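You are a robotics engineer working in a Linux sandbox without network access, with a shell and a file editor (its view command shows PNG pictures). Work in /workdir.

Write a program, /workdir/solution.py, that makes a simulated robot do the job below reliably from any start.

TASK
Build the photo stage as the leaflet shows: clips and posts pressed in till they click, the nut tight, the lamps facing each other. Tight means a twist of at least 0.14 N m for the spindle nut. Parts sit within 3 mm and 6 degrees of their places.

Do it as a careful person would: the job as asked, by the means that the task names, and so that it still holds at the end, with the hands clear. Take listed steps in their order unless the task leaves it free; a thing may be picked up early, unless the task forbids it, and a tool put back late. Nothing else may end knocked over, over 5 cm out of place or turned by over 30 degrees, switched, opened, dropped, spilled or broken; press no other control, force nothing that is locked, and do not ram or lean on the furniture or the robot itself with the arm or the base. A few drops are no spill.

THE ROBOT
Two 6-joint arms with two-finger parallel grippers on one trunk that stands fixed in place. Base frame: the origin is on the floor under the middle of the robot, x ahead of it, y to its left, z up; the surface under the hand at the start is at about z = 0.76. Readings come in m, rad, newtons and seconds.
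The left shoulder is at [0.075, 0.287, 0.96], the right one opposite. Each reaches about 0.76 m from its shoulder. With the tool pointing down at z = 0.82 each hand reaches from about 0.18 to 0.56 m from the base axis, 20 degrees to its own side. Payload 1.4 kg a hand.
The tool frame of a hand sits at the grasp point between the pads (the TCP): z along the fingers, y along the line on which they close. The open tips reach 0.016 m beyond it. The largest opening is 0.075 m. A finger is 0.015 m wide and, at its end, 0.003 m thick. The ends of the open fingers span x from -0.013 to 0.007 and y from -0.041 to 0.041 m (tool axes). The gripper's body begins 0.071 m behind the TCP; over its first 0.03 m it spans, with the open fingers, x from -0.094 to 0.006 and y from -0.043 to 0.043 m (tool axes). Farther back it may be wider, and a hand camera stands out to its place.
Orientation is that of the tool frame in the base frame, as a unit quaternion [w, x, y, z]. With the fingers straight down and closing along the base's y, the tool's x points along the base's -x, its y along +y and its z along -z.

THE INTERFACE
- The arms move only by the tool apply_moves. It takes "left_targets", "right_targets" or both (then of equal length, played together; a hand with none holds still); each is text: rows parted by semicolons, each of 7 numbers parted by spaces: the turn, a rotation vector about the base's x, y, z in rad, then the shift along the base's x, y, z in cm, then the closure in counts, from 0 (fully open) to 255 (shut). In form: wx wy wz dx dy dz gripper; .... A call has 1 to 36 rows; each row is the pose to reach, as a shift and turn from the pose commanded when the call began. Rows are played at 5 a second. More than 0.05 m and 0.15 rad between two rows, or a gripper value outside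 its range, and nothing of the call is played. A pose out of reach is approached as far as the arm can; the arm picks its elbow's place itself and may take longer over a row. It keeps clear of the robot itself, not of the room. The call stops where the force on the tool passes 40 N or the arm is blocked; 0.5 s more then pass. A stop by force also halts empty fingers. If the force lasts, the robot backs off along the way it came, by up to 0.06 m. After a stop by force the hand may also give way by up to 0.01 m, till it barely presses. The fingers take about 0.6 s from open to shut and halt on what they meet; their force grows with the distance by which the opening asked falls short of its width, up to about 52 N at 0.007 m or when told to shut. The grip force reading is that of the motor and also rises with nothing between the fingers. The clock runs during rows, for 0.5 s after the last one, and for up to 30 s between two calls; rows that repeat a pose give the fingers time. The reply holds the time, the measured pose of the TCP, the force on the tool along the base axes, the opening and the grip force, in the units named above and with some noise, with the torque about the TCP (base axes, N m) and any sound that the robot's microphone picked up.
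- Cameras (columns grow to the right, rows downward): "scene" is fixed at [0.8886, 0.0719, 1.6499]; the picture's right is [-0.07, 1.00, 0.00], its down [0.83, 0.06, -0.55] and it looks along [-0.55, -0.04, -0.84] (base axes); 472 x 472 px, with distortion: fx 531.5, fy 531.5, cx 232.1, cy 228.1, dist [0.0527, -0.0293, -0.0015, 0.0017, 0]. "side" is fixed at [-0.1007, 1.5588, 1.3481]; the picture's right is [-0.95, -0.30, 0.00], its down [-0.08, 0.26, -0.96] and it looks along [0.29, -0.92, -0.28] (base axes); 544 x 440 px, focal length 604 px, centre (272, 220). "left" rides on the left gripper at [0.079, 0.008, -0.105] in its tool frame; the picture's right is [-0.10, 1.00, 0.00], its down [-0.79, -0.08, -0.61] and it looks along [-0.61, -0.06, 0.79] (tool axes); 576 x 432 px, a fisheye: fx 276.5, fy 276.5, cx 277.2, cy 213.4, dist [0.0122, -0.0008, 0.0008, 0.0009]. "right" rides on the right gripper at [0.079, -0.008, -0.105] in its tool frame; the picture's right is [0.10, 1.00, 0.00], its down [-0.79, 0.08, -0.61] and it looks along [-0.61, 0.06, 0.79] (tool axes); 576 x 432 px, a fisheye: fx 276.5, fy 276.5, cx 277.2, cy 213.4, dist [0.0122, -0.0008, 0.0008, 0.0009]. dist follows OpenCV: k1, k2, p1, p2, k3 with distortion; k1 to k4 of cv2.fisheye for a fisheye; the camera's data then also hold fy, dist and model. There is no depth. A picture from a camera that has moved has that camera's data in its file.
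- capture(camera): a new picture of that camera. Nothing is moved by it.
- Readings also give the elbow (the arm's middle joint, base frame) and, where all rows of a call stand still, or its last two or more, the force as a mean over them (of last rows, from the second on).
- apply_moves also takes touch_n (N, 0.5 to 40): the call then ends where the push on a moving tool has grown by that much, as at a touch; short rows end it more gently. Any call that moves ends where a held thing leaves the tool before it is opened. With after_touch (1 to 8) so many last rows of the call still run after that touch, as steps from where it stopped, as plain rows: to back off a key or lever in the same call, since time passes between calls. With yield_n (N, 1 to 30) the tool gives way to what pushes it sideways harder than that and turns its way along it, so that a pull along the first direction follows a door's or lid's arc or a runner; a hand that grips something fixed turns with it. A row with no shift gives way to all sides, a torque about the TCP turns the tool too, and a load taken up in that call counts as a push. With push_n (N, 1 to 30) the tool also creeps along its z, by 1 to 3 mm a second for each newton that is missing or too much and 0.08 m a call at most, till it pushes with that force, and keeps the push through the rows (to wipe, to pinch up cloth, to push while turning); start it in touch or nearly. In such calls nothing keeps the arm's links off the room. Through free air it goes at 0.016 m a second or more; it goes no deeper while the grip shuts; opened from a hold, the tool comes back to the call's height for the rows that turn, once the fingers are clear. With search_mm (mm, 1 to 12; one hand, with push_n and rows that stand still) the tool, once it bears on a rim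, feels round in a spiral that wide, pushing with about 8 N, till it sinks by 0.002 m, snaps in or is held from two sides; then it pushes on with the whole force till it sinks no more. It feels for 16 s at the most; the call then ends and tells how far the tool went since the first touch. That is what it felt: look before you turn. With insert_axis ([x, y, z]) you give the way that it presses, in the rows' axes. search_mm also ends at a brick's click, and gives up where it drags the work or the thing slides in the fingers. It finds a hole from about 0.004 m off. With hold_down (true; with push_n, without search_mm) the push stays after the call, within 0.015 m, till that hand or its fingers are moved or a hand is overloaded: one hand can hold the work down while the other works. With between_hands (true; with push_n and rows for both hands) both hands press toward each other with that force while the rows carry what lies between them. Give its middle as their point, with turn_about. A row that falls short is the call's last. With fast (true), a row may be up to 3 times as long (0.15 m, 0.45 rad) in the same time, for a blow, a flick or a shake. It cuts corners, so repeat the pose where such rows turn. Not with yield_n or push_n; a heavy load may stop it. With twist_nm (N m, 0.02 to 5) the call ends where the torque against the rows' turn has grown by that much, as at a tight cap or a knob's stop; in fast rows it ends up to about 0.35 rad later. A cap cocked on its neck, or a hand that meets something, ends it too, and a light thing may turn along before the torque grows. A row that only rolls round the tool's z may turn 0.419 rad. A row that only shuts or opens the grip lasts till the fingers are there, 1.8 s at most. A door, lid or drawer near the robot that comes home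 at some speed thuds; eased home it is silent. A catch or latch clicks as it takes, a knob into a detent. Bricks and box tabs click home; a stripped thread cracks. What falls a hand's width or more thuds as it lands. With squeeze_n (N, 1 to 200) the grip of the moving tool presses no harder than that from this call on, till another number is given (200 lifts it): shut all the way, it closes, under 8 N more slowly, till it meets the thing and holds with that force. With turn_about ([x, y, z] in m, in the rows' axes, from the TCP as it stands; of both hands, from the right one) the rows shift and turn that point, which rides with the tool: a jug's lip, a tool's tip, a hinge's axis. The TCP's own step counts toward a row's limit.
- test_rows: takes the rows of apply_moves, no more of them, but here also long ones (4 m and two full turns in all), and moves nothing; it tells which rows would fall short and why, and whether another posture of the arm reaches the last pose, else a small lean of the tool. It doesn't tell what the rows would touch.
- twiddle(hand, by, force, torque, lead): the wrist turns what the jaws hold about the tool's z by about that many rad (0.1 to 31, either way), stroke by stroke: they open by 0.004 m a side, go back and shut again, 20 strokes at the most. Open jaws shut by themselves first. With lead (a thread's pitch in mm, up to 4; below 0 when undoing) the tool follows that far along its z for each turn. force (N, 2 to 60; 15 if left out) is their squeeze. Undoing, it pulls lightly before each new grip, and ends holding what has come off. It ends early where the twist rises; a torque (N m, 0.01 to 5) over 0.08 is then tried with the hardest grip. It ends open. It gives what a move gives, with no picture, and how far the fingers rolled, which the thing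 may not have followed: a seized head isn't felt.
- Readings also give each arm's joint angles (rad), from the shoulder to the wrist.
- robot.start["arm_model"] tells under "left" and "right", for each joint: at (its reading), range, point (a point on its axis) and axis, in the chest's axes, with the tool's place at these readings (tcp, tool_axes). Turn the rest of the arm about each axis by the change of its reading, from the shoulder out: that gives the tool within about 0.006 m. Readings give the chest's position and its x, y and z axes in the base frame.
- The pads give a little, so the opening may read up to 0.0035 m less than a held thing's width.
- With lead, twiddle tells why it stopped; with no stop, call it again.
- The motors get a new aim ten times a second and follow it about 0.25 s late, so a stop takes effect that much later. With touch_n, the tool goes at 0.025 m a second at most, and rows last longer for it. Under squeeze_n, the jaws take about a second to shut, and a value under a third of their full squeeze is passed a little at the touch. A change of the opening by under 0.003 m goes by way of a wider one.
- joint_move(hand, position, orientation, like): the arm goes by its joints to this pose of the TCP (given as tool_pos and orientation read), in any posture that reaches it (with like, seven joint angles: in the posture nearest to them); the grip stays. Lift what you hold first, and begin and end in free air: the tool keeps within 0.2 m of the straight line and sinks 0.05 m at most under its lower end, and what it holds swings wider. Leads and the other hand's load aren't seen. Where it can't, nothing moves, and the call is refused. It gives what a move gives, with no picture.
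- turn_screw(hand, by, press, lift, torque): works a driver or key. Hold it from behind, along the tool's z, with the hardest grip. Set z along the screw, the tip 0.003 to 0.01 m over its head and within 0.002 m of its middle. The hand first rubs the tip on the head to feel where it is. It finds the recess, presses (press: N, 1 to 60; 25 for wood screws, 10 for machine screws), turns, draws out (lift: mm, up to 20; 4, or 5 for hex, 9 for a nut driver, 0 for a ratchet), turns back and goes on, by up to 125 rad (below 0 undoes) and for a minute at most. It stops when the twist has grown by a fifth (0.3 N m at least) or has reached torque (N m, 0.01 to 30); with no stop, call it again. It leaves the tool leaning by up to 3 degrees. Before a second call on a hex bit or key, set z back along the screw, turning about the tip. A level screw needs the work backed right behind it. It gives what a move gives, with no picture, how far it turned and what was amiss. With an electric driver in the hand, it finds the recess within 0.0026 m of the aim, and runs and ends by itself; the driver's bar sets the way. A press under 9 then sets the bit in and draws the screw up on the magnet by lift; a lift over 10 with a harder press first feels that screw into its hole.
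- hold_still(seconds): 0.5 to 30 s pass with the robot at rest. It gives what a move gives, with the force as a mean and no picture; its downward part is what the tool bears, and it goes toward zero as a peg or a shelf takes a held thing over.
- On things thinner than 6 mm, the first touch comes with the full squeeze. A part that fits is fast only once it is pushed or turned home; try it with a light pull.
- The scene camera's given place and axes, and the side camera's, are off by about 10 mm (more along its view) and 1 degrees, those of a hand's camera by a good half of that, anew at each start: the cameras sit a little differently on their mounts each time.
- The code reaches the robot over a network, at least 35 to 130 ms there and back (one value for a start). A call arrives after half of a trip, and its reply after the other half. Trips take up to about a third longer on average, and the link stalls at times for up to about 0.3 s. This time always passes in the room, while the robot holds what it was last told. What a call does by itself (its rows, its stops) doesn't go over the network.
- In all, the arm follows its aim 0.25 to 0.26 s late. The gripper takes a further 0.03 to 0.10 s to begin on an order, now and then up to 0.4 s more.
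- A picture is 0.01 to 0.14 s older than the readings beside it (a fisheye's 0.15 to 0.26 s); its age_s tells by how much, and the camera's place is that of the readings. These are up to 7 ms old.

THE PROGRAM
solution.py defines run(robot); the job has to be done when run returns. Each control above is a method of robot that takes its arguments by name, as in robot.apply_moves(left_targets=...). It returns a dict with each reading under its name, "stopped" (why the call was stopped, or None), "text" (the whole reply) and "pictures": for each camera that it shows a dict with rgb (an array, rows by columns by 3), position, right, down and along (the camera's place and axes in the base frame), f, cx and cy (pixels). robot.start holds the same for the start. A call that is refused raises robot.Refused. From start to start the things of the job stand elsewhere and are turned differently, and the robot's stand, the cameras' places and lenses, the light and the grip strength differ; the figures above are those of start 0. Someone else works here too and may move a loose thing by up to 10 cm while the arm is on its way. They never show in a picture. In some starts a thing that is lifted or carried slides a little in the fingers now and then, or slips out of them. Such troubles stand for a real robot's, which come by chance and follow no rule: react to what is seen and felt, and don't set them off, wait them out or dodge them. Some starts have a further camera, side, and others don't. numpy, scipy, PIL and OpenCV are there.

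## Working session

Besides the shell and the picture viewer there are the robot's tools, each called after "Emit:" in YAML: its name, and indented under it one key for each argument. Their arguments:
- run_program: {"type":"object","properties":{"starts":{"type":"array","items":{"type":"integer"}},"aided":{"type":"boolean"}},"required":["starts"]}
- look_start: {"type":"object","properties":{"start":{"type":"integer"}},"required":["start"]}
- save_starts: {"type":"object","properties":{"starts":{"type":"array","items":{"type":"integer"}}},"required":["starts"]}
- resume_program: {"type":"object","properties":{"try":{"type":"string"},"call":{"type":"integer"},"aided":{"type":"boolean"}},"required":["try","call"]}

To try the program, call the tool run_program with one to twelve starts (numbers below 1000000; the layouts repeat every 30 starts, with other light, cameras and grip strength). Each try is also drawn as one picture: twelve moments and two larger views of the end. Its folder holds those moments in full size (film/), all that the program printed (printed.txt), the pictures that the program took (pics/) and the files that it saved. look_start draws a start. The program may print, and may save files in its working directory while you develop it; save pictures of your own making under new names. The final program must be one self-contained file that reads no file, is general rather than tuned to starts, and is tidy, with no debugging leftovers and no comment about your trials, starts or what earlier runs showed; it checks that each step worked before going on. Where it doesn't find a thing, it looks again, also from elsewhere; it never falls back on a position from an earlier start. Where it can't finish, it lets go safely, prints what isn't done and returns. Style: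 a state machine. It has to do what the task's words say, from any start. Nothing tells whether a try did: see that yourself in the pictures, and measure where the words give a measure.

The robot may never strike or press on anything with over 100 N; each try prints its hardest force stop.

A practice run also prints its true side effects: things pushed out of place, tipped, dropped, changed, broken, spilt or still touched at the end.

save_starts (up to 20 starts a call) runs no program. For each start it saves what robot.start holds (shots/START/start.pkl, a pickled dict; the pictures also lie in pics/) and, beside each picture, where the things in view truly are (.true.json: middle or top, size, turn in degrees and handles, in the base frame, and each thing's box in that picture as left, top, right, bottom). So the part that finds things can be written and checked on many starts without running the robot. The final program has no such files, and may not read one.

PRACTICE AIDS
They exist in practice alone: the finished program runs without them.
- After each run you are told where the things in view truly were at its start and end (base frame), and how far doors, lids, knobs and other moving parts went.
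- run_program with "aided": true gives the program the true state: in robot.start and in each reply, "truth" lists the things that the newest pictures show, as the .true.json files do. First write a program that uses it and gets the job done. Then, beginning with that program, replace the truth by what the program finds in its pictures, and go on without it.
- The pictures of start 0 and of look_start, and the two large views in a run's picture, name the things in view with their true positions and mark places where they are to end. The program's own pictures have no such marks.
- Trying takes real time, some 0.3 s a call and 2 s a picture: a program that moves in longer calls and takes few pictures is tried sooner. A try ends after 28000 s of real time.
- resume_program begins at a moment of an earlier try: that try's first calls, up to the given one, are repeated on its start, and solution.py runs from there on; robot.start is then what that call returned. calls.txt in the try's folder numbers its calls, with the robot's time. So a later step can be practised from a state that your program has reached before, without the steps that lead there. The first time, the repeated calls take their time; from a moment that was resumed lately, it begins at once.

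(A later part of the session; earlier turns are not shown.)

```bash
cd /workdir; cat src/kin.py src/cam.py src/fit.py
```

```text
import collections
import copy
import functools
import itertools

import numpy as np
import cv2
from scipy.spatial import ConvexHull
from scipy.spatial.distance import cdist
from scipy.spatial.transform import Rotation

HANDS = ('left', 'right')
SIDE = {'left': 1.0, 'right': -1.0}
OTHER = {'left': 'right', 'right': 'left'}
UP = np.array([0.0, 0.0, 1.0])
DOWN = np.diag([-1.0, 1.0, -1.0])


# ---------------------------------------------------------------- geometry

def rot(v):
    return cv2.Rodrigues(np.asarray(v, float))[0]


def rotvec(R):
    v = np.array([R[2, 1] - R[1, 2], R[0, 2] - R[2, 0], R[1, 0] - R[0, 1]]) / 2
    sin, cos = np.sqrt(v @ v), (R[0, 0] + R[1, 1] + R[2, 2] - 1) / 2
    if cos < -0.9:
        return Rotation.from_matrix(R).as_rotvec()
    return v * (np.arctan2(sin, cos) / sin if sin > 1e-9 else 1.0)


def rx(a):
    c, s = np.cos(a), np.sin(a)
    return np.array([[1, 0, 0], [0, c, -s], [0, s, c]])


def ry(a):
    c, s = np.cos(a), np.sin(a)
    return np.array([[c, 0, s], [0, 1, 0], [-s, 0, c]])


def rz(a):
    c, s = np.cos(a), np.sin(a)
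    return np.array([[c, -s, 0], [s, c, 0], [0, 0, 1]])


def pose(R=None, p=(0, 0, 0)):
    T = np.eye(4)
    if R is not None:
        T[:3, :3] = R
    T[:3, 3] = p
    return T


def inv(T):
    return pose(T[:3, :3].T, -T[:3, :3].T @ T[:3, 3])


def apply(T, pts):
    return np.asarray(pts, float) @ T[:3, :3].T + T[:3, 3]


def shifted(T, d):
    return pose(T[:3, :3], T[:3, 3] + d)


def unit(v):
    v = np.asarray(v, float)
    return v / (np.linalg.norm(v, axis=-1, keepdims=True) + 1e-12)


def wrap(a, period=2 * np.pi):
    return (a + period / 2) % period - period / 2


def gap(A, B):
    """Distance and angle between two poses."""
    return np.linalg.norm(A[:3, 3] - B[:3, 3]), np.linalg.norm(rotvec(A[:3, :3] @ B[:3, :3].T))


def nudged(T, e):
    """A pose turned about its own origin by e[:3] and shifted by e[3:]."""
    return pose(rot(e[:3]) @ T[:3, :3], T[:3, 3] + e[3:])


def offset(A, B):
    """The nudge that takes pose B to pose A."""
    return np.r_[rotvec(A[:3, :3] @ B[:3, :3].T), A[:3, 3] - B[:3, 3]]


def spread(tilt, turn, level, height):
    """A covariance of nudges from standard deviations in degrees and mm."""
    return np.diag(np.r_[np.radians([tilt, tilt, turn]), np.array([level, level, height]) / 1000] ** 2)


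def about(cov, lever):
    """A covariance of nudges about some point, as seen at another that lies by the lever from it."""
    A = np.eye(6)
    A[3:, :3] = np.cross(np.eye(3), lever).T
    return A @ cov @ A.T


def heading_of(T):
    return np.arctan2(T[1, 0], T[0, 0])


def between(A, B, s):
    return pose(rot(s * rotvec(B[:3, :3] @ A[:3, :3].T)) @ A[:3, :3], (1 - s) * A[:3, 3] + s * B[:3, 3])


# ---------------------------------------------------------------- arm kinematics
# Joint angles are kept as turns about the base's own axes, the same for both arms:
# shoulder yaw, three pitches, wrist swing, wrist roll.

UPPER, FORE, FORE_RISE = 0.264, np.hypot(0.245, 0.06), np.arctan2(0.06, 0.245)
WRIST_DROP, TCP_AT = 0.074, np.array([0.044, 0.0, 0.1663])
Q_LOW = np.array([-2.5, -1.53, 0.035, -1.535, -1.535, -2.059])
Q_HIGH = np.array([2.5, 2.05, 3.05, 1.535, 1.535, 2.059])


def shoulder(hand):
    return np.array([0.06, 0.3 * SIDE[hand], 0.96])


def joints_of(hand, read):
    s = SIDE[hand]
    return np.array([-s * read[0], read[1], read[3], read[4], s * (read[5] - np.pi / 2), s * read[6]])


def chain(hand, q):
    """Points on the joint axes, the axes and the tool pose."""
    R1 = rz(q[0])
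    p1 = shoulder(hand)
    p2 = p1 + 0.02 * R1[:, 0]
    p3 = p2 + R1 @ ry(q[1]) @ [0, 0, UPPER]
    p4 = p3 + R1 @ ry(q[1] + q[2] - np.pi / 2 - FORE_RISE) @ [FORE, 0, 0]
    R4 = R1 @ ry(q[1] + q[2] + q[3] - np.pi)
    p5 = p4 - WRIST_DROP * R4[:, 2]
    R5 = R4 @ rx(q[4])
    R = R5 @ rz(q[5]) @ DOWN
    points = np.array([p1, p2, p3, p4, p5, p5])
    axes = np.array([UP, R1[:, 1], R1[:, 1], R1[:, 1], R4[:, 0], R5[:, 2]])
    return points, axes, pose(R, p5 + R @ TCP_AT)


def forward(hand, q):
    return chain(hand, q)[2]


def jacobian(hand, q, at=None):
    """Turn and shift of the tool (or of a point that rides with it) for each joint."""
    points, axes, T = chain(hand, q)
    return np.vstack([axes.T, np.cross(axes, (T[:3, 3] if at is None else at) - points).T])


def weight_torque(hand, q):
    """Roughly what the links' weight does to each joint, in N m."""
    P, axes, T = chain(hand, q)
    links = [(1, 1.2, (P[1] + P[2]) / 2), (2, 1.0, (P[2] + P[3]) / 2), (3, 0.45, (P[3] + P[4]) / 2),
             (5, 1.0, apply(T, [-0.035, 0, -0.1]))]
    return sum(9.81 * mass * (np.arange(6) <= last) * (axes * np.cross(UP, centre - P)).sum(1)
               for last, mass, centre in links)


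def inverse(hand, T):
    """Joint angles for a tool pose, or None where the arm is too short."""
    w = T[:3, 3] - T[:3, :3] @ TCP_AT - shoulder(hand)
    yaw = np.arctan2(w[1], w[0])
    M = rz(-yaw) @ T[:3, :3] @ DOWN
    swing = -np.arcsin(np.clip(M[1, 2], -1, 1))
    pitch, roll = np.arctan2(M[0, 2], M[2, 2]), np.arctan2(M[1, 0], M[1, 1])
    r = np.hypot(w[0], w[1]) + WRIST_DROP * np.sin(pitch) - 0.02
    z = w[2] + WRIST_DROP * np.cos(pitch)
    c = (r * r + z * z - UPPER ** 2 - FORE ** 2) / (2 * UPPER * FORE)
    if abs(c) > 1:
        return None
    bend = np.arccos(c)
    q2 = np.arctan2(r, z) - np.arctan2(FORE * np.sin(bend), UPPER + FORE * c)
    q3 = bend + FORE_RISE
    return np.array([yaw, q2, q3, wrap(pitch + np.pi - q2 - q3), swing, roll])


def leeway(q):
    """How far (rad) the arm is from its joint ends and from being stretched out."""
    if q is None:
        return -1.0
    return min((q - Q_LOW).min(), (Q_HIGH - q).min(), 0.5 * (q[2] - FORE_RISE - 0.15))


def read_pose(reply, hand):
    w, x, y, z = reply[hand + '_orientation']
    return pose(Rotation.from_quat([x, y, z, w]).as_matrix(), reply[hand + '_tool_pos'])


def tool_pose(p, heading, lean):
    """Fingers down with their back to the heading, then leant out along it."""
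    return pose(rz(heading) @ ry(-lean) @ DOWN, p)


# ---------------------------------------------------------------- pictures

class View:
    """A picture with its lens; T is the camera's pose (x right, y down, z along)."""

    def __init__(self, pic):
        self.rgb = np.asarray(pic['rgb'])
        self.h, self.w = self.rgb.shape[:2]
        u, _, vt = np.linalg.svd(np.array([pic['right'], pic['down'], pic['along']], float).T)
        self.T = pose(u @ vt, pic['position'])
        self.f = np.array([pic['f'], pic.get('fy', pic['f'])], float)
        self.c = np.array([pic['cx'], pic['cy']], float)
        self.fisheye = pic.get('model') == 'fisheye'
        self.k = np.array(pic.get('dist', np.zeros(5)), float)
        self.img, self.tints = self.rgb.astype(np.float32), {}

    def lens(self, P):
        """Pixels of points given in the camera's own frame."""
        if self.fisheye:
            r = np.hypot(P[..., 0], P[..., 1]) + 1e-12
            a = np.arctan2(r, P[..., 2])
            k, a2 = self.k, a * a
            s = a * (1 + a2 * (k[0] + a2 * (k[1] + a2 * (k[2] + a2 * k[3])))) / r
            return P[..., :2] * s[..., None] * self.f + self.c
        xy = np.clip(P[..., :2] / np.maximum(P[..., 2:], 1e-3), -1.3, 1.3)
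        x, y, k = xy[..., 0], xy[..., 1], self.k
        r2 = x * x + y * y
        s = 1 + r2 * (k[0] + r2 * (k[1] + r2 * k[4]))
        xd = x * s + 2 * k[2] * x * y + k[3] * (r2 + 2 * x * x)
        yd = y * s + 2 * k[3] * x * y + k[2] * (r2 + 2 * y * y)
        return np.stack([xd, yd], -1) * self.f + self.c

    def project(self, P, T=None):
        return self.lens(apply(inv(self.T if T is None else T), P))

    def bearing(self, uv):
        """Unit rays of pixels in the camera's own frame."""
        xy = (np.asarray(uv, float) - self.c) / self.f
        if self.fisheye:
            d = np.linalg.norm(xy, axis=-1) + 1e-12
            a, k = d, self.k
            for _ in range(4):
                a2 = a * a
                a = d / (1 + a2 * (k[0] + a2 * (k[1] + a2 * (k[2] + a2 * k[3]))))
            return np.concatenate([xy * (np.sin(a) / d)[..., None], np.cos(a)[..., None]], -1)
        P = np.concatenate([xy, np.ones_like(xy[..., :1])], -1)
        for _ in range(4):
            P[..., :2] += xy - (self.lens(P) - self.c) / self.f
        return unit(P)

    def on_level(self, uv, z, T):
        d = self.bearing(uv) @ T[:3, :3].T
        return T[:3, 3] + d * ((z - T[2, 3]) / np.minimum(d[..., 2:], -1e-3))

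    def inside(self, uv, border=3):
        ok = (uv[..., 0] > border) & (uv[..., 0] < self.w - 1 - border)
        ok &= (uv[..., 1] > border) & (uv[..., 1] < self.h - 1 - border)
        if self.fisheye:
            ok &= np.linalg.norm(uv - self.c, axis=-1) < 282 - border
        return ok

    def sample(self, uv, img=None):
        uv = np.asarray(uv, np.float32)
        flat = uv.reshape(-1, 1, 2) if uv.ndim != 3 else uv
        out = cv2.remap(self.img if img is None else img, flat, None, cv2.INTER_LINEAR,
                        borderMode=cv2.BORDER_REPLICATE)
        return out.reshape(uv.shape[:-1] + out.shape[2:])


# ---------------------------------------------------------------- shapes and their outlines

# name: (usual colour, direction in colour space that tells it from an unknown ground)
PAINTS = {
    'white': ((215, 208, 195), (1, 1, 1)), 'black': ((12, 10, 8), (-1, -1, -1)),
    'finger': ((38, 34, 30), (-1, -1, -1)), 'plate': ((85, 82, 80), None),
    'steel': ((140, 135, 128), None), 'slate': ((55, 56, 62), None), 'wood': ((170, 125, 75), None),
    'yellow': ((190, 155, 20), (1, 1, -2)), 'brass': ((150, 115, 40), (1, 0.6, -1.6)),
    'red': ((175, 35, 25), (2, -1, -1)), 'orange': ((215, 100, 20), (1, -0.2, -0.8)),
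    'blue': ((40, 75, 160), (-1, -0.3, 1.3)), 'green': ((30, 95, 35), (-1, 2, -1)),
    'lens': ((150, 125, 75), None), 'board': ((105, 103, 98), None), 'bore': ((90, 70, 30), None),
}
# name: (lowest hue, highest hue, least saturation)
TINTS = {'yellow': (39, 60, 0.5), 'brass': (33, 54, 0.35), 'wood': (24, 43, 0.28), 'orange': (15, 35, 0.62),
         'red': (-10, 14, 0.48), 'blue': (200, 240, 0.24), 'green': (90, 150, 0.33)}
PAINT_NAMES = list(PAINTS)
PAINT_RGB = np.array([p[0] for p in PAINTS.values()], float)
BORE = PAINT_NAMES.index('bore')
PAINT_AXIS = unit([p[1] or (0, 0, 0) for p in PAINTS.values()])


class Hull:
    """A convex solid; lengths are given in mm."""

    def __init__(self, paint, corners, edges=()):
        self.paint = PAINT_NAMES.index(paint)
        self.corners = np.array(corners, float) / 1000
        self.planes = np.unique(ConvexHull(self.corners).equations.round(7), axis=0)
        self.edges = edges
        self.middle = (self.corners.min(0) + self.corners.max(0)) / 2
        self.size = np.linalg.norm(self.corners - self.middle, axis=1).max()
        self.thick = np.ptp(self.corners, axis=0).min() > 0.0005

    def hit(self, o, d):
        n, off = self.planes[:, :3], self.planes[:, 3]
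        slope = d @ n.T
        t = -(o @ n.T + off) / np.where(np.abs(slope) < 1e-12, 1e-12, slope)
        enter = np.where(slope < 0, t, -np.inf)
        near, far = enter.max(1), np.where(slope >= 0, t, np.inf).min(1)
        return np.where((near < far) & (near > 0), near, np.inf), n[enter.argmax(1)]

    def lines(self, eye, step):
        return [segment(self.corners[a], self.corners[b], step) for a, b in self.edges]

    def depth(self, P):
        return (P @ self.planes[:, :3].T + self.planes[:, 3]).max(-1)


class Disc:
    """An upright cylinder; lengths are given in mm."""

    def __init__(self, paint, r, z0, z1, at=(0, 0)):
        self.paint = PAINT_NAMES.index(paint)
        self.r, self.z0, self.z1, self.at = r / 1000, z0 / 1000, z1 / 1000, np.array(at) / 1000
        self.middle = np.r_[self.at, (self.z0 + self.z1) / 2]
        self.size = np.hypot(self.r, (self.z1 - self.z0) / 2)
        self.thick = self.z1 - self.z0 > 0.0005

    def hit(self, o, d):
        c = o[:2] - self.at
        a, b = (d[:, :2] ** 2).sum(1) + 1e-12, d[:, :2] @ c
        disc = b * b - a * (c @ c - self.r ** 2)
        root = np.sqrt(np.maximum(disc, 0))
        dz = np.where(np.abs(d[:, 2]) < 1e-12, 1e-12, d[:, 2])
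        t0, t1 = (self.z0 - o[2]) / dz, (self.z1 - o[2]) / dz
        wall, cap = (-b - root) / a, np.minimum(t0, t1)
        near, far = np.maximum(wall, cap), np.minimum((-b + root) / a, np.maximum(t0, t1))
        n = np.zeros_like(d)
        n[:, :2] = (c + d[:, :2] * near[:, None]) / self.r * (wall > cap)[:, None]
        n[:, 2] = -np.sign(dz) * (wall <= cap)
        return np.where((disc > 0) & (near < far) & (near > 0), near, np.inf), n

    def lines(self, eye, step):
        a = np.linspace(0, 2 * np.pi, max(12, int(2 * np.pi * self.r / step)), endpoint=False)
        ring, along = np.c_[np.cos(a), np.sin(a), 0 * a], np.c_[-np.sin(a), np.cos(a), 0 * a]
        out = [(ring * self.r + np.r_[self.at, self.z1], along)]
        if self.z1 - self.z0 > 0.001:
            out.append((ring * self.r + np.r_[self.at, self.z0], along))
            c = eye[:2] - self.at
            if np.linalg.norm(c) > self.r:
                for s in (-1, 1):
                    b = np.arctan2(c[1], c[0]) + s * np.arccos(self.r / np.linalg.norm(c))
                    p = self.at + self.r * np.array([np.cos(b), np.sin(b)])
                    out.append(segment(np.r_[p, self.z0], np.r_[p, self.z1], step))
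        return out

    def depth(self, P):
        side = np.linalg.norm(P[..., :2] - self.at, axis=-1) - self.r
        return np.maximum(side, np.maximum(self.z0 - P[..., 2], P[..., 2] - self.z1))


def segment(a, b, step):
    length = np.linalg.norm(b - a)
    n = int(length / step + 0.3)
    s = (np.arange(n) + 1.0) / (n + 1)
    return a + s[:, None] * (b - a), np.tile((b - a) / length, (n, 1))


def box(paint, xs, ys, zs, drawn=True):
    corners = [(x, y, z) for z in zs for y in ys for x in xs]
    edges = [(a, a + k) for a in range(8) for k in (1, 2, 4) if not a & k]
    thin = [k for k, v in zip((1, 2, 4), (xs, ys, zs)) if abs(v[1] - v[0]) < 1]
    edges = [(a, b) for a, b in edges if all(a & b & k for k in thin)]
    return Hull(paint, corners, edges if drawn else ())


def prism(paint, profile, xs):
    """A convex profile in y and z, drawn out along x."""
    n = len(profile)
    edges = [(i + k, (i + 1) % n + k) for i in range(n) for k in (0, n)] + [(i, i + n) for i in range(n)]
    return Hull(paint, [(x, y, z) for x in xs for y, z in profile], edges)


def skin(solids):
    """Points along the edges of a shape."""
    P = [line[0] for s in solids if s.thick for line in s.lines(np.array([1.0, 0, 0]), 0.006)]
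    return np.concatenate(P + [s.corners for s in solids if isinstance(s, Hull)])


def cast(bodies, eye, rays):
    """Distance, paint, normal and body of what the rays meet first; a body is (solids, pose)."""
    n = len(rays)
    dist, paint, normal, which = np.full(n, np.inf), np.full(n, -1), np.zeros((n, 3)), np.full(n, -1)
    for i, (solids, T) in enumerate(bodies):
        o, d = apply(inv(T), eye), rays @ T[:3, :3]
        for s in solids:
            c = s.middle - o
            near = np.flatnonzero(c @ c - (d @ c) ** 2 < s.size ** 2)
            if len(near):
                t, nrm = s.hit(o, d[near])
                first = t < dist[near]
                k = near[first]
                dist[k], paint[k], normal[k], which[k] = t[first], s.paint, nrm[first] @ T[:3, :3].T, i
    return dist, paint, normal, which


class Outline:
    """Points on the edges of a shape that a camera sees, and the colour step to be expected at each."""

    def __init__(self, view, cam, solids, T, others=(), spacing=2.5, limit=420):
        eye = apply(inv(T), cam[:3, 3])
        step = spacing * max(np.linalg.norm(eye - solids[0].middle), 0.06) / view.f[0]
        lines = [line for s in solids for line in s.lines(eye, step)]
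        self.P, self.D = (np.concatenate([line[i] for line in lines]) for i in (0, 1))
        self.axis = np.zeros_like(self.P)
        self.weight, self.side = np.ones(len(self.P)), np.zeros(len(self.P))
        self.view, self.cam, self.paint = view, cam, PAINT_NAMES[solids[0].paint]
        self.keep(view.inside(self.at(T)[0], 5))
        if not len(self.P):
            return
        uv, n = self.at(T)
        reach = np.linalg.norm(self.P - eye, axis=1)
        offsets = np.array([-0.4, 0.4, -2.5, 2.5])[:, None, None]
        rays = view.bearing((uv + offsets * n).reshape(-1, 2)) @ cam[:3, :3].T
        dist, paint, normal, which = (v.reshape((4, len(uv)) + v.shape[1:])
                                      for v in cast([(solids, T)] + list(others), cam[:3, 3], rays))
        seen = (dist[:2].min(0) > reach - 0.0045) & (which[:2] == 0).any(0)
        seen &= ~((which[2:] > 0) & (dist[2:] < reach - 0.002)).any(0)
        turn = (normal[0] * normal[1]).sum(1)
        with np.errstate(invalid='ignore'):
            crease = (paint[0] == paint[1]) & ((turn < 0.6) | (np.abs(dist[0] - dist[1]) > 0.005) & (turn < 0.9))
        a, b = paint[0], paint[1]
        both = (a >= 0) & (b >= 0)
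        contrast = PAINT_RGB[b] - PAINT_RGB[a]
        lone = PAINT_AXIS[b] * (b >= 0)[:, None] - PAINT_AXIS[a] * (a >= 0)[:, None]
        sure = both & (np.linalg.norm(contrast, axis=1) > 110)
        vague = (a == BORE) | (b == BORE)
        self.axis = np.where(sure[:, None], unit(contrast), unit(lone)) * ~vague[:, None]
        self.weight = np.where(crease | vague, 0.4, 1.0)
        if self.paint in TINTS:
            self.side = np.diff(1.0 * (paint[2:] == solids[0].paint), axis=0)[0] * ~vague
        self.keep(seen & (crease | (a != b)))
        if len(self.P) > limit:
            self.keep(np.linspace(0, len(self.P) - 1, limit).astype(int))

    def keep(self, k):
        self.P, self.D, self.axis, self.weight, self.side = (v[k] for v in (self.P, self.D, self.axis, self.weight, self.side))

    def at(self, T):
        """Pixels and picture normals of the points."""
        M = inv(self.cam) @ T
        uv = self.view.lens(apply(M, self.P))
        d = unit(self.view.lens(apply(M, self.P + 1e-4 * self.D)) - uv)
        return uv, np.c_[-d[:, 1], d[:, 0]]

    def slopes(self, T):
        """Pixel shifts for a turn about the shape's origin and for a shift."""
        uv = self.at(T)[0]
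        return np.stack([(self.view.project(apply(nudged(T, e), self.P), self.cam) - uv) / 1e-5
                         for e in np.eye(6) * 1e-5], -1)

    def strength(self, g):
        """How well colour gradients (..., point, colour) agree with the expected steps."""
        signed = np.abs(self.axis).sum(1) > 0
        return np.where(signed, (g * self.axis).sum(-1), 0.8 * np.linalg.norm(g, axis=-1))

    def filling(self, at, n):
        """How well the shape's colour lies within the points (..., point, pixel) and not beyond them, up to 1."""
        if not self.side.any():
            return 0.0
        inner, outer = (self.view.sample(at + k * n, tint(self.view, self.paint)) for k in (2.5, -2.5))
        return (inner - outer) @ self.side / np.abs(self.side).sum()


def tint(view, paint):
    """How much each pixel is of a paint's colour, from 0 to 1."""
    if paint not in view.tints:
        hue, sat, level = cv2.split(cv2.cvtColor(cv2.GaussianBlur(view.img, (0, 0), 0.7) / 255, cv2.COLOR_RGB2HSV))
        if paint == 'white':
            parts = (0.38 - sat) / 0.1, (level / np.percentile(level, 98) - 0.62) / 0.15
        elif paint == 'grey':
            parts = (0.45 - sat) / 0.12, (0.95 - level / np.percentile(level, 98)) / 0.15
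        else:
            low, high, least = TINTS[paint]
            parts = (((high - low) / 2 - np.abs(wrap(hue - (low + high) / 2, 360))) / 5 + 0.5,
                     (sat - least) / 0.15 + 0.5, (level - 0.08) / 0.08)
        view.tints[paint] = np.prod(np.clip(parts, 0, 1), axis=0).astype(np.float32)
    return view.tints[paint]


def gradients(view):
    if not hasattr(view, 'slope'):
        smooth = cv2.GaussianBlur(view.img, (0, 0), 0.8)
        level = cv2.GaussianBlur(view.img.max(2), (0, 0), 2.0)[..., None] + 20
        view.slope = [cv2.Sobel(smooth, cv2.CV_32F, dx, 1 - dx) / (8 * level) for dx in (1, 0)]
    return view.slope


def edge_score(s):
    return np.maximum(s / (np.abs(s) + 0.05), -0.2)


def sweep(line, T, cov, tries=2500):
    """The pose within the spread at which the outline lies best on the picture's edges, and its score."""
    few = copy.copy(line)
    few.keep(np.linspace(0, len(line.P) - 1, min(len(line.P), 140)).astype(int))
    uv, n = few.at(T)
    J = few.slopes(T)
    w, V = np.linalg.eigh(cov)
    root = V * np.sqrt(np.maximum(w, 0))
    A = J @ root
    w, V = np.linalg.eigh(np.einsum('nia,nib->ab', A, A) / len(uv))
    pixels, V = np.sqrt(np.maximum(w[::-1][:4], 1e-9)), V[:, ::-1][:, :4]
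    pitch = 1.3
    while np.prod(2 * np.floor(2.5 * pixels / pitch) + 1) > tries:
        pitch *= 1.08
    axes = [np.arange(-k, k + 1) * pitch / p for p, k in zip(pixels, np.floor(2.5 * pixels / pitch))]
    grid = np.stack(np.meshgrid(*axes), -1).reshape(-1, 4)
    steps = grid @ (root @ V).T
    at = uv + np.einsum('nia,ka->kni', J, steps)
    gx, gy = (line.view.sample(at, g) for g in gradients(line.view))
    score = edge_score(few.strength(gx * n[:, :1] + gy * n[:, 1:])) @ few.weight / few.weight.sum()
    score += 0.7 * few.filling(at, n)
    best = np.argmax(score - 0.006 * (grid ** 2).sum(1))
    return nudged(T, steps[best]), score[best]


def find_edges(line, T, reach):
    """Along each normal: the offset of the nearest fitting edge, and its strength."""
    uv, n = line.at(T)
    t = np.arange(-reach - 2.0, reach + 2.01, 0.5)
    at = uv + t[:, None, None] * n
    side = np.c_[n[:, 1], -n[:, 0]] * 0.8
    profile = sum(line.view.sample(at + k * side) for k in (-1, 0, 1)) / 3
    g = (profile[3:-1] - profile[1:-3]) * 0.34 + (profile[4:] - profile[:-4]) * 0.33
    s = line.strength(g) / (profile.max(2).mean(0) + 20)
    t = t[2:-2]
    peak = (s[1:-1] >= s[:-2]) & (s[1:-1] > s[2:])
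    k = 1 + np.argmax(np.where(peak, s[1:-1], 0) * np.exp(-0.5 * (t[1:-1, None] / (0.7 * reach)) ** 2), axis=0)
    i = np.arange(len(uv))
    a, b, c = s[k - 1, i], s[k, i], s[k + 1, i]
    found = peak[k - 1, i] & (b > 0.012)
    return t[k] + np.clip(0.25 * (a - c) / np.minimum(a - 2 * b + c, -1e-9), -0.5, 0.5), b * found


class Match:
    """A fitted pose, the information that the picture gave on it, and how well the outline is borne out."""

    def __init__(self, T, info=None, quality=0.0, count=0, score=0.0, line=None):
        self.T, self.quality, self.count, self.score, self.line = T, quality, count, score, line
        self.info = np.zeros((6, 6)) if info is None else info
        self.pull = np.zeros(6)


def fit(view, cam, solids, T0, cov, others=(), start=None, search=True, outline=Outline):
    """Fits a shape's outline to a picture, beginning at T0 with the spread cov."""
    T = T0 if start is None else start
    prior = np.linalg.inv(cov + 1e-12 * np.eye(6))
    line = outline(view, cam, solids, T, others)
    if len(line.P) < 10:
        return Match(T)
    if search:
        T = sweep(line, T, cov)[0]
    for i, reach in enumerate((4, 3, 3, 2, 2, 2)):
        if i in (0, 3):
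            line = outline(view, cam, solids, T, others)
            if len(line.P) < 10:
                return Match(T)
        d, s = find_edges(line, T, reach)
        J = np.einsum('ni,nia->na', line.at(T)[1], line.slopes(T))
        base = line.weight * np.minimum(s / 0.08, 1) / 0.35 ** 2 / np.sqrt(max(1, len(d) / 12))
        e, away = np.zeros(6), offset(T, T0)
        for _ in range(5):
            w = base / (1 + ((d - J @ e) / (0.3 * reach)) ** 2) ** 2
            info = (J * w[:, None]).T @ J
            e = np.linalg.solve(info + prior, J.T @ (w * d) - prior @ away)
        T = nudged(T, e)
    left = d - J @ e
    good = (s > 0.02) & (np.abs(left) < 1.0)
    match = Match(T, info, good @ line.weight / line.weight.sum(), int(good.sum()),
                  (edge_score(s) * np.exp(-0.5 * (left / 0.8) ** 2)) @ line.weight / line.weight.sum(), line)
    match.score += 0.7 * line.filling(*line.at(T))
    match.pull = J.T @ (w * left) + info @ offset(T, T0)
    return match
```

```bash
cd /workdir; cat src/parts.py src/arm.py src/world.py
```

```text
# ---------------------------------------------------------------- the gripper

@functools.lru_cache(None)
def finger_solids(width):
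    """The fingers and the gripper's body in the tool frame; the width is in mm."""
    side = [(6.3, 0, 16), (-6, 0, 16), (6.3, 2.6, 16), (-6, 2.6, 16), (6.3, 8.5, -14), (6.3, 2, -50),
            (6.3, 25, -50), (6.3, 26, -70), (6.3, 4, -70), (-75, 4, -62), (-75, 20, -70)]
    fingers = [Hull('finger', [(x, s * (width / 2 + y), z) for x, y, z in side]) for s in (-1, 1)]
    return fingers + [box('finger', (-94, 8), (-46, 46), (-170, -68), drawn=False)]


class FingerOutline(Outline):
    """The edges of the fingers, which the hand's own camera always sees from the same side."""
    EDGES = [((-15.9, 0, 4), (-46.1, 1.93, -30), 1, 16), ((6.2, 3.14, 13), (6.05, 5.94, -2), -1, 9),
             ((6.33, 8.57, -14), (6.3, 21.14, -44), -1, 18), ((6.3, 1, 15.65), (6.3, 2, 15.65), -1, 3)]

    def __init__(self, view, cam, width, T, others=()):
        P, D = [], []
        for s in (-1, 1):
            for a, b, way, n in self.EDGES:
                a, b = (np.array(v) / 1000 * [1, s, 1] + [0, s * width / 2, 0] for v in (a, b))
                P.append(np.linspace(a, b, n))
                D.append(np.tile(unit(b - a) * way * s, (n, 1)))
        self.P, self.D = np.concatenate(P), np.concatenate(D)
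        self.axis, self.weight = np.tile(unit([1, 1, 1]), (len(self.P), 1)), np.ones(len(self.P))
        self.view, self.cam, self.side = view, cam, np.zeros(len(self.P))


# ---------------------------------------------------------------- the kit
# Shapes are in mm. A part's frame lies in the middle of its underside, z up; a lamp shines along its x.
# The frames of the base and the board lie in the middle of their tops, x to the back, y to the left.

TABLE, BOARD, BASE_TOP = 0.760, 0.766, 0.788
SPINDLE = (-12, 0)
POST_SOCKETS = ((-45, 100), (-45, -100))
CLIP_SOCKETS = ((65.7, 55.9), (65.7, -55.9))


def base_solids():
    solids = [box('plate', (-84.5, 84.5), (-119.2, 119.2), (-22, 0)), Disc('steel', 3.8, 0, 36.6, SPINDLE)]
    for (px, py), (x, y) in zip(POST_SOCKETS, CLIP_SOCKETS):
        solids += [Disc('white', 9.36, 0, 0.05, (px, py)), Disc('black', 5.18, 0, 0.1, (px, py)),
                   box('white', (x - 9.69, x + 9.69), (y - 12.48, y + 12.48), (0, 0.05)),
                   box('black', (x - 5.05, x + 5.05), (y - 8.29, y + 8.29), (0, 0.1))]
    return solids


def board_solids():
    leaflet = [(x, y, z) for y in (-220, 220) for x, z in ((245, -6), (385, 260), (400, -6))]
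    return [box('board', (-160, 160), (-320, 320), (-6, 0)), box('wood', (8, 62), (-293, -165), (0, 14)),
            box('wood', (90, 134), (-308, -150), (0, 16)), box('wood', (-35, 145), (279, 307), (0, 16)),
            Hull('white', leaflet)]


def clip_solids():
    jaws = [prism('yellow', [(1.84 * s, 16.8), (10 * s, 16.8), (10 * s, 34), (3.7 * s, 34), (1.84 * s, 28)], (-12, 12))
            for s in (-1, 1)]
    return [box('yellow', (-12, 12), (-10, 10), (11, 16.8)), box('yellow', (-8, 8), (-5, 5), (0, 11))] + jaws


def lamp_solids():
    solids = [box('slate', (-18, 11), (-23, 23), (0, 36)), box('slate', (11, 18), (-23, 23), (0, 2.9)),
              box('lens', (11, 11.1), (-15, 15), (5, 33.2)), Disc('black', 4.28, -0.05, 0)]
    for s in (-1, 1):
        solids += [box('slate', (11, 16.15), (20.1 * s, 23 * s), (2.9, 36)),
                   box('slate', (16.15, 18), (14.6 * s, 23 * s), (2.9, 36))]
    return solids


def filter_solids(paint):
    return [box(paint, (-1.65, 1.65), (-19.1, 19.1), (0, 37.4)), box(paint, (-4.83, 4.83), (-18.7, 18.7), (37.4, 51))]


class Hold:
    """Where pads may go on a part: the point between them, the axis they close along and the width there,
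    how far beyond the TCP that point lies, the lowest level for a fingertip, and a cost."""

    def __init__(self, point, axis, width, depth=8, floor=None, cost=0.0):
        self.point, self.axis, self.cost = np.array(point) / 1000, axis, cost
        self.width, self.depth, self.floor = width / 1000, depth / 1000, None if floor is None else floor / 1000


class Kind:
    """A sort of thing: its shape, in how many turns about z it is the same, its holds, and the ways it can lie."""

    def __init__(self, solids, turns=1, holds=(), rests=()):
        self.solids, self.holds, self.round = solids, holds, turns > 4
        self.turns = [pose(rz(2 * np.pi * i / turns)) for i in range(turns)]
        self.skin = skin(solids)
        self.middle = (self.skin.min(0) + self.skin.max(0)) / 2
        self.size = np.linalg.norm(self.skin - self.middle, axis=1).max()
        self.rests = [pose(R, -R @ self.middle * [1, 1, 0] - UP * (self.skin @ R[2]).min()) for R in rests]


UPRIGHT, ON_SIDE, ON_FACE, ON_HEAD = np.eye(3), rx(np.pi / 2), ry(np.pi / 2), rx(np.pi)
FILTER_HOLDS = [Hold((0, 0, 45), 'x', 9.66, 9), Hold((0, 0, 45), 'y', 37.4, 9, cost=0.3),
                Hold((0, 11, 45), 'x', 9.66, 10, cost=0.5), Hold((0, -11, 45), 'x', 9.66, 10, cost=0.5),
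                Hold((0, 0, 14), 'y', 38.2, 14, cost=1.0)]
KINDS = {
    'base': Kind(base_solids()),
    'board': Kind(board_solids()),
    'ring': Kind([Disc('steel', 26, 0, 10), Disc('blue', 21.2, 10, 10.03), Disc('white', 12.1, 10, 10.06),
                  Disc('black', 4.9, 10, 10.09)], 24, [Hold((0, 0, 0), 'y', 52, 12.5, 0.3)], [UPRIGHT]),
    'platter': Kind([Disc('white', 60, 0, 5), Disc('white', 18, 5, 17), Disc('black', 4.45, 17, 17.05)], 24,
                    [Hold((0, 0, 0), 'y', 36, 12, 5.3)], [UPRIGHT]),
    'nut': Kind([Disc('brass', 13, 0, 12), Disc('bore', 4.5, 12, 12.05)], 24, [Hold((0, 0, 0), 'y', 26, 12, 0.3)],
                [UPRIGHT]),
    'plinth': Kind([Disc('red', 27, 0, 33), Disc('black', 18.4, -0.05, 0)], 24, [Hold((0, 0, 20), 'y', 54, 7)],
                   [UPRIGHT, ON_HEAD]),
    'post': Kind([Disc('steel', 7, 13, 73.3), Disc('steel', 5, 0, 13), Disc('steel', 3.9, 73.3, 85)], 24,
                 [Hold((0, 0, 50), 'y', 14, 6), Hold((0, 0, 65), 'y', 14, 7, cost=0.2),
                  Hold((0, 0, 35), 'y', 14, 7, cost=0.1), Hold((0, 0, 43), 'y', 14, 14, cost=1.0)], [ON_FACE]),
    'clip': Kind(clip_solids(), 2,
                 [Hold((0, 0, 26), 'x', 24, 8), Hold((0, 0, 26), 'y', 20, 8, cost=0.2),
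                  Hold((0, 0, 27), 'x', 24, 12, cost=0.4), Hold((0, 0, 27), 'y', 20, 12, cost=0.5),
                  Hold((0, 0, 16), 'x', 24, 12, cost=0.6), Hold((0, 0, 16), 'y', 20, 12, cost=0.6),
                  Hold((0, 0, 17), 'z', 34, 12, cost=0.9)], [UPRIGHT, ON_SIDE, ON_FACE, ON_HEAD]),
    'lamp': Kind(lamp_solids(), 1, [Hold((-2, 0, 21), 'y', 46, 6), Hold((-4, 0, 18), 'z', 36, 8, cost=1.0),
                                    Hold((0, 17, 22), 'x', 36, 7, cost=1.0), Hold((0, -17, 22), 'x', 36, 7, cost=1.0)],
                 [UPRIGHT, ON_SIDE, ON_SIDE.T, ON_FACE, ON_FACE.T, ON_HEAD]),
    'orange': Kind(filter_solids('orange'), 2, FILTER_HOLDS, [ry(1.49)]),
    'blue': Kind(filter_solids('blue'), 2, FILTER_HOLDS, [ry(1.49)]),
    'backdrop': Kind([box('green', (-85, 85), (-1.5, 1.5), (0, 120))], 2,
                     [Hold((x, 0, 103), 'y', 3, 4, cost=abs(x) / 100) for x in (0, -35, 35, -68, 68)]),
}


# ---------------------------------------------------------------- driving a soft arm
# A joint moves only once its aim leads it by its friction, which grows with its load.
# Tables of friction hold the lead (rad) for turning ahead, then for turning back.

FRICTION = np.array([[7, 6, 6, 19, 16, 15.5], [7.3, 9, 8, 18, 16.5, 15.5]]) / 1000
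FRICTION_PER_NM = np.array([[0, 1.9, 1.9, 3, 0, 0], [0, 2.7, 2.7, 8, 0, 0]]) / 1000
STIFFNESS = np.array([80.0, 80.0, 80.0, 10.0, 10.0, 10.0])
EASY = np.array([0.7, 0.0, 0.0, 0.6, 0.7, 0.7])
OPENING, EMPTY = 0.075, 0.0005


class Trouble(Exception):
    """A step that did not work out."""


class Arm:
    """Sends joint aims as rows, and leads each joint by as much as its friction holds it back."""

    def __init__(self, robot, hand):
        self.robot, self.hand = robot, hand
        self.friction = FRICTION.copy()
        self.grip, self.aim, self.heard, self.mate = 0, None, [], None
        self.read(robot.start, True)

    def band(self, q):
        return self.friction + FRICTION_PER_NM * np.abs(weight_torque(self.hand, q))

    def read(self, reply, stopped=False):
        """Takes in the readings; a stop sets the commanded pose to about where the hand is."""
        hand = self.hand
        q = joints_of(hand, reply[hand + '_joint angles'])
        weights = np.r_[[0.4] * 3, [4.0] * 3][:, None]
        J = jacobian(hand, q) * weights
        miss = offset(read_pose(reply, hand), forward(hand, q)) * weights[:, 0]
        self.q = q + np.linalg.solve(J.T @ J + np.eye(6), J.T @ miss)
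        if stopped:
            self.aim = self.q
        self.width = reply[hand + '_width']
        self.reply = reply
        lag, (ahead, back) = self.aim - self.q, self.band(self.q)
        self.play = np.clip(lag / np.array([0.005, 0.025, 0.02, 0.02, 0.012, 0.012]), -1, 1)
        self.strain = lag - np.clip(lag, -1.2 * back, 1.2 * ahead)
        self.load = weight_torque(hand, self.q) - STIFFNESS * self.strain

    def anchor(self):
        """Makes the commanded pose known by asking for the present one."""
        T = forward(self.hand, self.q)
        x, y, z, w = Rotation.from_matrix(T[:3, :3]).as_quat()
        try:
            reply = self.robot.joint_move(hand=self.hand, position=T[:3, 3].tolist(), orientation=[w, x, y, z])
        except self.robot.Refused:
            return
        self.aim = self.q
        self.take_in(reply, bool(reply['stopped']))

    def take_in(self, reply, stopped):
        self.heard += [reply['heard']] if reply.get('heard') else []
        self.read(reply, stopped)
        self.mate.read(reply, stopped)

    def send(self, aims, grip=None, **options):
        """Plays joint aims, one a row; tells whether they ran to their end."""
        self.grip = self.grip if grip is None else grip
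        steps, last = [], self.aim
        for aim in aims:
            aim = np.clip(aim, Q_LOW, Q_HIGH)
            aim[2] = max(aim[2], FORE_RISE + 0.1)
            far, turn = gap(forward(self.hand, last), forward(self.hand, aim))
            n = int(max(far / 0.04, turn / 0.13)) + 1
            steps += [last + (aim - last) * (i + 1) / n for i in range(n)]
            last = aim
        for i in range(0, len(steps), 36):
            start = forward(self.hand, self.aim)
            rows = [offset(forward(self.hand, q), start) * [1, 1, 1, 100, 100, 100] for q in steps[i:i + 36]]
            text = ';'.join(' '.join('%.6f' % v for v in row) + ' %d' % self.grip for row in rows)
            reply = self.robot.apply_moves(**{self.hand + '_targets': text}, **options)
            self.aim = steps[i:i + 36][-1]
            self.take_in(reply, bool(reply['stopped']))
            if reply['stopped'] or any('out of reach' in key for key in reply):
                self.anchor()
                self.mate.anchor()
                return False
        return True

    def lead(self, goals):
        """The aims that bring the joints through these angles."""
        at, aim, aims = self.q, self.aim - self.strain, []
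        for goal in goals:
            moves, (ahead, back) = np.abs(goal - at) > 0.0006, self.band(goal)
            aim = np.where(moves, goal + np.where(goal > at, ahead, -back), aim)
            at = np.where(moves, goal, at)
            aims.append(aim)
        return aims

    def note_friction(self, side, joints, gain):
        """Learns from the lag at which joints have come to rest."""
        lag = (self.aim - self.q) * (1 - 2 * side)
        self.friction[side] += gain * joints * np.clip(lag - self.band(self.q)[side], -0.008, 0.008)
        self.friction = np.clip(self.friction, FRICTION - [0.004, *[0.008] * 5], FRICTION + 0.008)

    def follow(self, goals, grip=None):
        """Goes through joint angles in free air."""
        way, aims = goals[-1] - ([self.q] + goals)[max(0, len(goals) - 5)], self.lead(goals)
        if not self.send(aims + aims[-1:], grip):
            return False
        for side in (0, 1):
            self.note_friction(side, way * (1 - 2 * side) > 0.012, 0.15)
        return True

    def easy_aim(self, q):
        """The aim at which the joints rest at q well within their friction, their play always to the same side."""
        ahead, back = self.band(q)
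        return q + (ahead - back) / 2 + EASY * (ahead + back) / 2

    def ease(self):
        """Takes all strain off the joints."""
        n = 2 + int(np.abs(self.strain).max() / 0.04)
        goal = self.easy_aim(self.q)
        return self.send([self.aim + (goal - self.aim) * (i + 1) / n for i in range(n)])

    def swing(self, goal, joints):
        """Brings some joints to their goals with a short run-up, always from the same side; the others rest."""
        goal = np.where(joints, goal, self.q)
        (ahead, back), rest = self.band(goal), self.easy_aim(goal)
        run = np.array([0.006, 0.008, 0.008, 0.012, 0.012, 0.012])
        start = np.minimum(goal - run, self.q)
        first = np.where(start < self.q, start - back, self.aim)
        aims = [first, first] + [goal + ahead - (goal - start) * s for s in (0.8, 0.35, 0.08, 0, 0)]
        if not self.send([np.where(joints, aim, rest) for aim in aims]):
            return False
        self.note_friction(0, joints, 0.25)
        return self.send([self.easy_aim(self.q)])

    def dip(self, angle, pace):
        """Turns the shoulder's pitch alone, which takes the hand down (or up) on an arc."""
        ahead, back = self.band(self.q)[:, 1]
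        n = int(abs(angle) / pace) + 2
        aims = np.tile(self.aim, (n + 2, 1))
        aims[:, 1] = self.q[1] + (ahead if angle > 0 else -back) + angle * np.minimum(np.arange(n + 2) / n, 1)
        return self.send(list(aims))

    def rest(self, rows=2):
        return self.send([self.aim] * rows)

    def open_to(self, width):
        self.send([self.aim] * 2, counts(width))
        for _ in range(2):
            if self.width < width - 0.004:
                self.rest()

    def shut(self, force):
        self.send([self.aim] * 6, 255, squeeze_n=force)
        for _ in range(3):
            width = self.width
            self.rest(1)
            if abs(self.width - width) < 0.0005:
                break

    def clicked(self):
        return any(word in sound for sound in self.heard for word in ('snap', 'click'))


def counts(width):
    return int(round(255 * np.clip(1 - width / OPENING, 0, 1)))


# ---------------------------------------------------------------- what is known of the arms and the things
# One Kalman filter holds each arm's errors and each thing's pose. An arm's errors are: joint offsets,
# give under load, play, shift and tilt of its foot, the camera's mount, and a rest that changes as it moves.

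OFFSETS, GIVE, PLAY, FOOT, MOUNT, REST = (slice(a, b) for a, b in zip((0, 6, 12, 18, 23, 29), (6, 12, 18, 23, 29, 35)))
ARM_ERRORS = np.r_[[0] * 6, 1, 2, 2, 7, 7, 7, -3, -1.6, -0.5, -2, -3.3, -4.6, [0] * 17] / 1000
ARM_SPREAD = np.r_[[35] * 6, 1, 1.5, 1.5, 4, 4, 4, [2] * 6, 15, 15, 8, 8, 8, 6, 6, 6, 5, 5, 5,
                   2.5, 2.5, 2.5, 0.6, 0.6, 0.6] / 1000


def camera_mount(hand):
    s = SIDE[hand]
    u, _, vt = np.linalg.svd(np.array([[-0.0975 * s, 0.9952, 0], [-0.7868, -0.0770 * s, -0.6123],
                                       [-0.6093, -0.0597 * s, 0.7907]]).T)
    return pose(u @ vt, [0.079, 0.0077 * s, -0.1046])


MOUNTS = {hand: camera_mount(hand) for hand in HANDS}


class Thing:
    """A thing of some kind; T is its pose on its parent, which is the room (None), a hand or another thing."""

    def __init__(self, name, k):
        self.name, self.kind, self.k, self.solids = name, KINDS[name], k, KINDS[name].solids
        self.parent, self.T, self.found = None, np.eye(4), False


class World:
    def __init__(self, arms):
        self.arms, self.things = arms, []
        self.k = {hand: np.arange(35) + 35 * i for i, hand in enumerate(HANDS)}
        self.errors = {hand: ARM_ERRORS.copy() for hand in HANDS}
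        self.P = np.diag(np.tile(ARM_SPREAD, 2) ** 2)
        self.seen_at = {hand: arms[hand].q for hand in HANDS}

    def add(self, name):
        n = len(self.P)
        self.P = np.pad(self.P, (0, 6))
        self.things.append(Thing(name, np.arange(n, n + 6)))
        return self.things[-1]

    def put(self, thing, parent, T, cov):
        """Notes where a thing is, and forgets what was known of its pose."""
        thing.parent, thing.T, thing.found = parent, T, True
        self.P[thing.k], self.P[:, thing.k] = 0, 0
        self.P[np.ix_(thing.k, thing.k)] = cov

    def loosen(self, thing, cov):
        self.P[np.ix_(thing.k, thing.k)] += cov

    def foot(self, hand, x):
        return nudged(pose(None, shoulder(hand)), np.r_[x[FOOT][:2], 0, x[FOOT][2:]]) @ pose(None, -shoulder(hand))

    def tool(self, hand, e=0):
        """The true pose of a tool, as far as it is known; e is added to the arm's errors."""
        arm, x = self.arms[hand], self.errors[hand] + e
        angles = arm.q + x[OFFSETS] + x[GIVE] * arm.load + x[PLAY] * arm.play
        return nudged(self.foot(hand, x) @ forward(hand, angles), x[REST])

    def rough_tool(self, hand, q):
        x = self.errors[hand]
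        return self.foot(hand, x) @ forward(hand, q + x[OFFSETS])

    def joints_for(self, hand, T, exact=True):
        """The readings at which a tool truly has the pose T, or None."""
        x = self.errors[hand]
        angles = inverse(hand, inv(self.foot(hand, x)) @ nudged(T, -x[REST]))
        if angles is None:
            return None
        q = angles - x[OFFSETS]
        return q - x[GIVE] * weight_torque(hand, q) - x[PLAY] * self.arms[hand].play if exact else q

    def pose(self, who, e=None):
        """Pose in the room of a hand or a thing; e is added to the state."""
        if who is None:
            return np.eye(4)
        if who in HANDS:
            return self.tool(who, 0 if e is None else e[self.k[who]])
        return self.pose(who.parent, e) @ (who.T if e is None else nudged(who.T, e[who.k]))

    def mount(self, hand, e=None):
        return nudged(MOUNTS[hand], self.errors[hand][MOUNT] + (0 if e is None else e[self.k[hand][MOUNT]]))

    def camera(self, hand, e=None):
        return self.pose(hand, e) @ self.mount(hand, e)

    def states_of(self, who):
        return [] if who is None else list(self.k[who]) if who in HANDS else list(who.k) + self.states_of(who.parent)

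    def slopes(self, function, *whom):
        """How a pose, given as a function of the state, moves with the states of hands and things."""
        H, T = np.zeros((6, len(self.P))), function(None)
        for k in set(sum((self.states_of(who) for who in whom), [])):
            e = np.zeros(len(self.P))
            e[k] = 1e-5
            H[:, k] = offset(function(e), T) / 1e-5
        return H

    def sight(self, hand, thing):
        """How a thing would seem to move before a hand's camera with the states."""
        cam = self.camera(hand)
        return self.slopes(lambda e: cam @ inv(self.camera(hand, e)) @ self.pose(thing, e), hand, thing)

    def age(self):
        """Lets each arm's rest error fade with the way that the arm has gone."""
        for hand, arm in self.arms.items():
            keep, k = np.exp(-np.linalg.norm(arm.q - self.seen_at[hand]) / 0.6), self.k[hand][REST]
            self.errors[hand][REST] *= keep
            self.P[k] *= keep
            self.P[:, k] *= keep
            self.P[k, k] += (1 - keep ** 2) * ARM_SPREAD[REST] ** 2
            self.seen_at[hand] = arm.q

    def learn(self, H, info, pull, noise):
        """Takes in a measurement of H times the state, given by its information and its pull."""
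        damp = np.linalg.inv(np.eye(len(info)) + info @ noise)
        info, pull = damp @ info, damp @ pull
        cross = self.P @ H.T
        gain = cross @ np.linalg.inv(np.eye(len(info)) + info @ H @ cross)
        e = gain @ pull
        self.P -= gain @ info @ cross.T
        self.P = (self.P + self.P.T) / 2
        for hand in HANDS:
            self.errors[hand] += e[self.k[hand]]
        for thing in self.things:
            thing.T = nudged(thing.T, e[thing.k])

    def bodies(self, but=None):
        """All that could hide a thing from a camera."""
        hands = [(finger_solids(round(arm.width * 1000)), self.pose(hand)) for hand, arm in self.arms.items()]
        return hands + [(t.solids, self.pose(t)) for t in self.things if t.found and t is not but]

    def match(self, view, thing, start=None, search=True, move=None):
        """Fits a thing's outline to a picture near where it is thought to be; move is a spread that it may have gone by."""
        H = self.sight(view.hand, thing)
        cov = 2 * H @ self.P @ H.T + spread(0.3, 0.3, 0.4, 0.4)
        if move is not None:
            cov += H[:, thing.k] @ move @ H[:, thing.k].T
        match = fit(view, self.camera(view.hand), thing.solids, self.pose(thing), cov, self.bodies(thing),
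                    start, search)
        match.H = H
        return match

    def believe(self, view, thing, match):
        """Takes in a match; blur makes a thing's size, and so its distance, the less sure the smaller it is."""
        ray = match.T[:3, 3] - self.camera(view.hand)[:3, 3]
        pixels = np.ptp(match.line.at(match.T)[0], axis=0).max() / 2 + 1
        noise = np.diag(np.r_[[0.1 / pixels] * 3, [0.1 * np.linalg.norm(ray) / view.f[0]] * 3] ** 2)
        noise[3:, 3:] += np.outer(ray, ray) * (0.25 / pixels) ** 2
        self.learn(match.H, match.info, match.pull, noise)

    def note_height(self, thing, host, miss):
        """Takes in that a held thing, by its touch, is higher over its host than thought."""
        H = self.slopes(lambda e: inv(self.pose(host, e)) @ self.pose(thing, e), thing, host)[5:]
        info = np.array([[1 / 0.001 ** 2]])
        self.learn(H, info, info[0] * miss, np.zeros((1, 1)))

    def check_mount(self, view):
        """Learns how a camera sits from the open fingers in its picture."""
        hand = view.hand
        cam = self.mount(hand)
        H = self.slopes(lambda e: cam @ inv(self.mount(hand, e)), hand)
        match = fit(view, cam, self.arms[hand].width, np.eye(4), 2 * H @ self.P @ H.T + spread(0.1, 0.1, 0.3, 0.3),
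                    outline=FingerOutline)
        if match.quality > 0.8:
            self.learn(H, match.info, match.pull, spread(0.05, 0.05, 0.1, 0.1))
        return match.quality > 0.8
```

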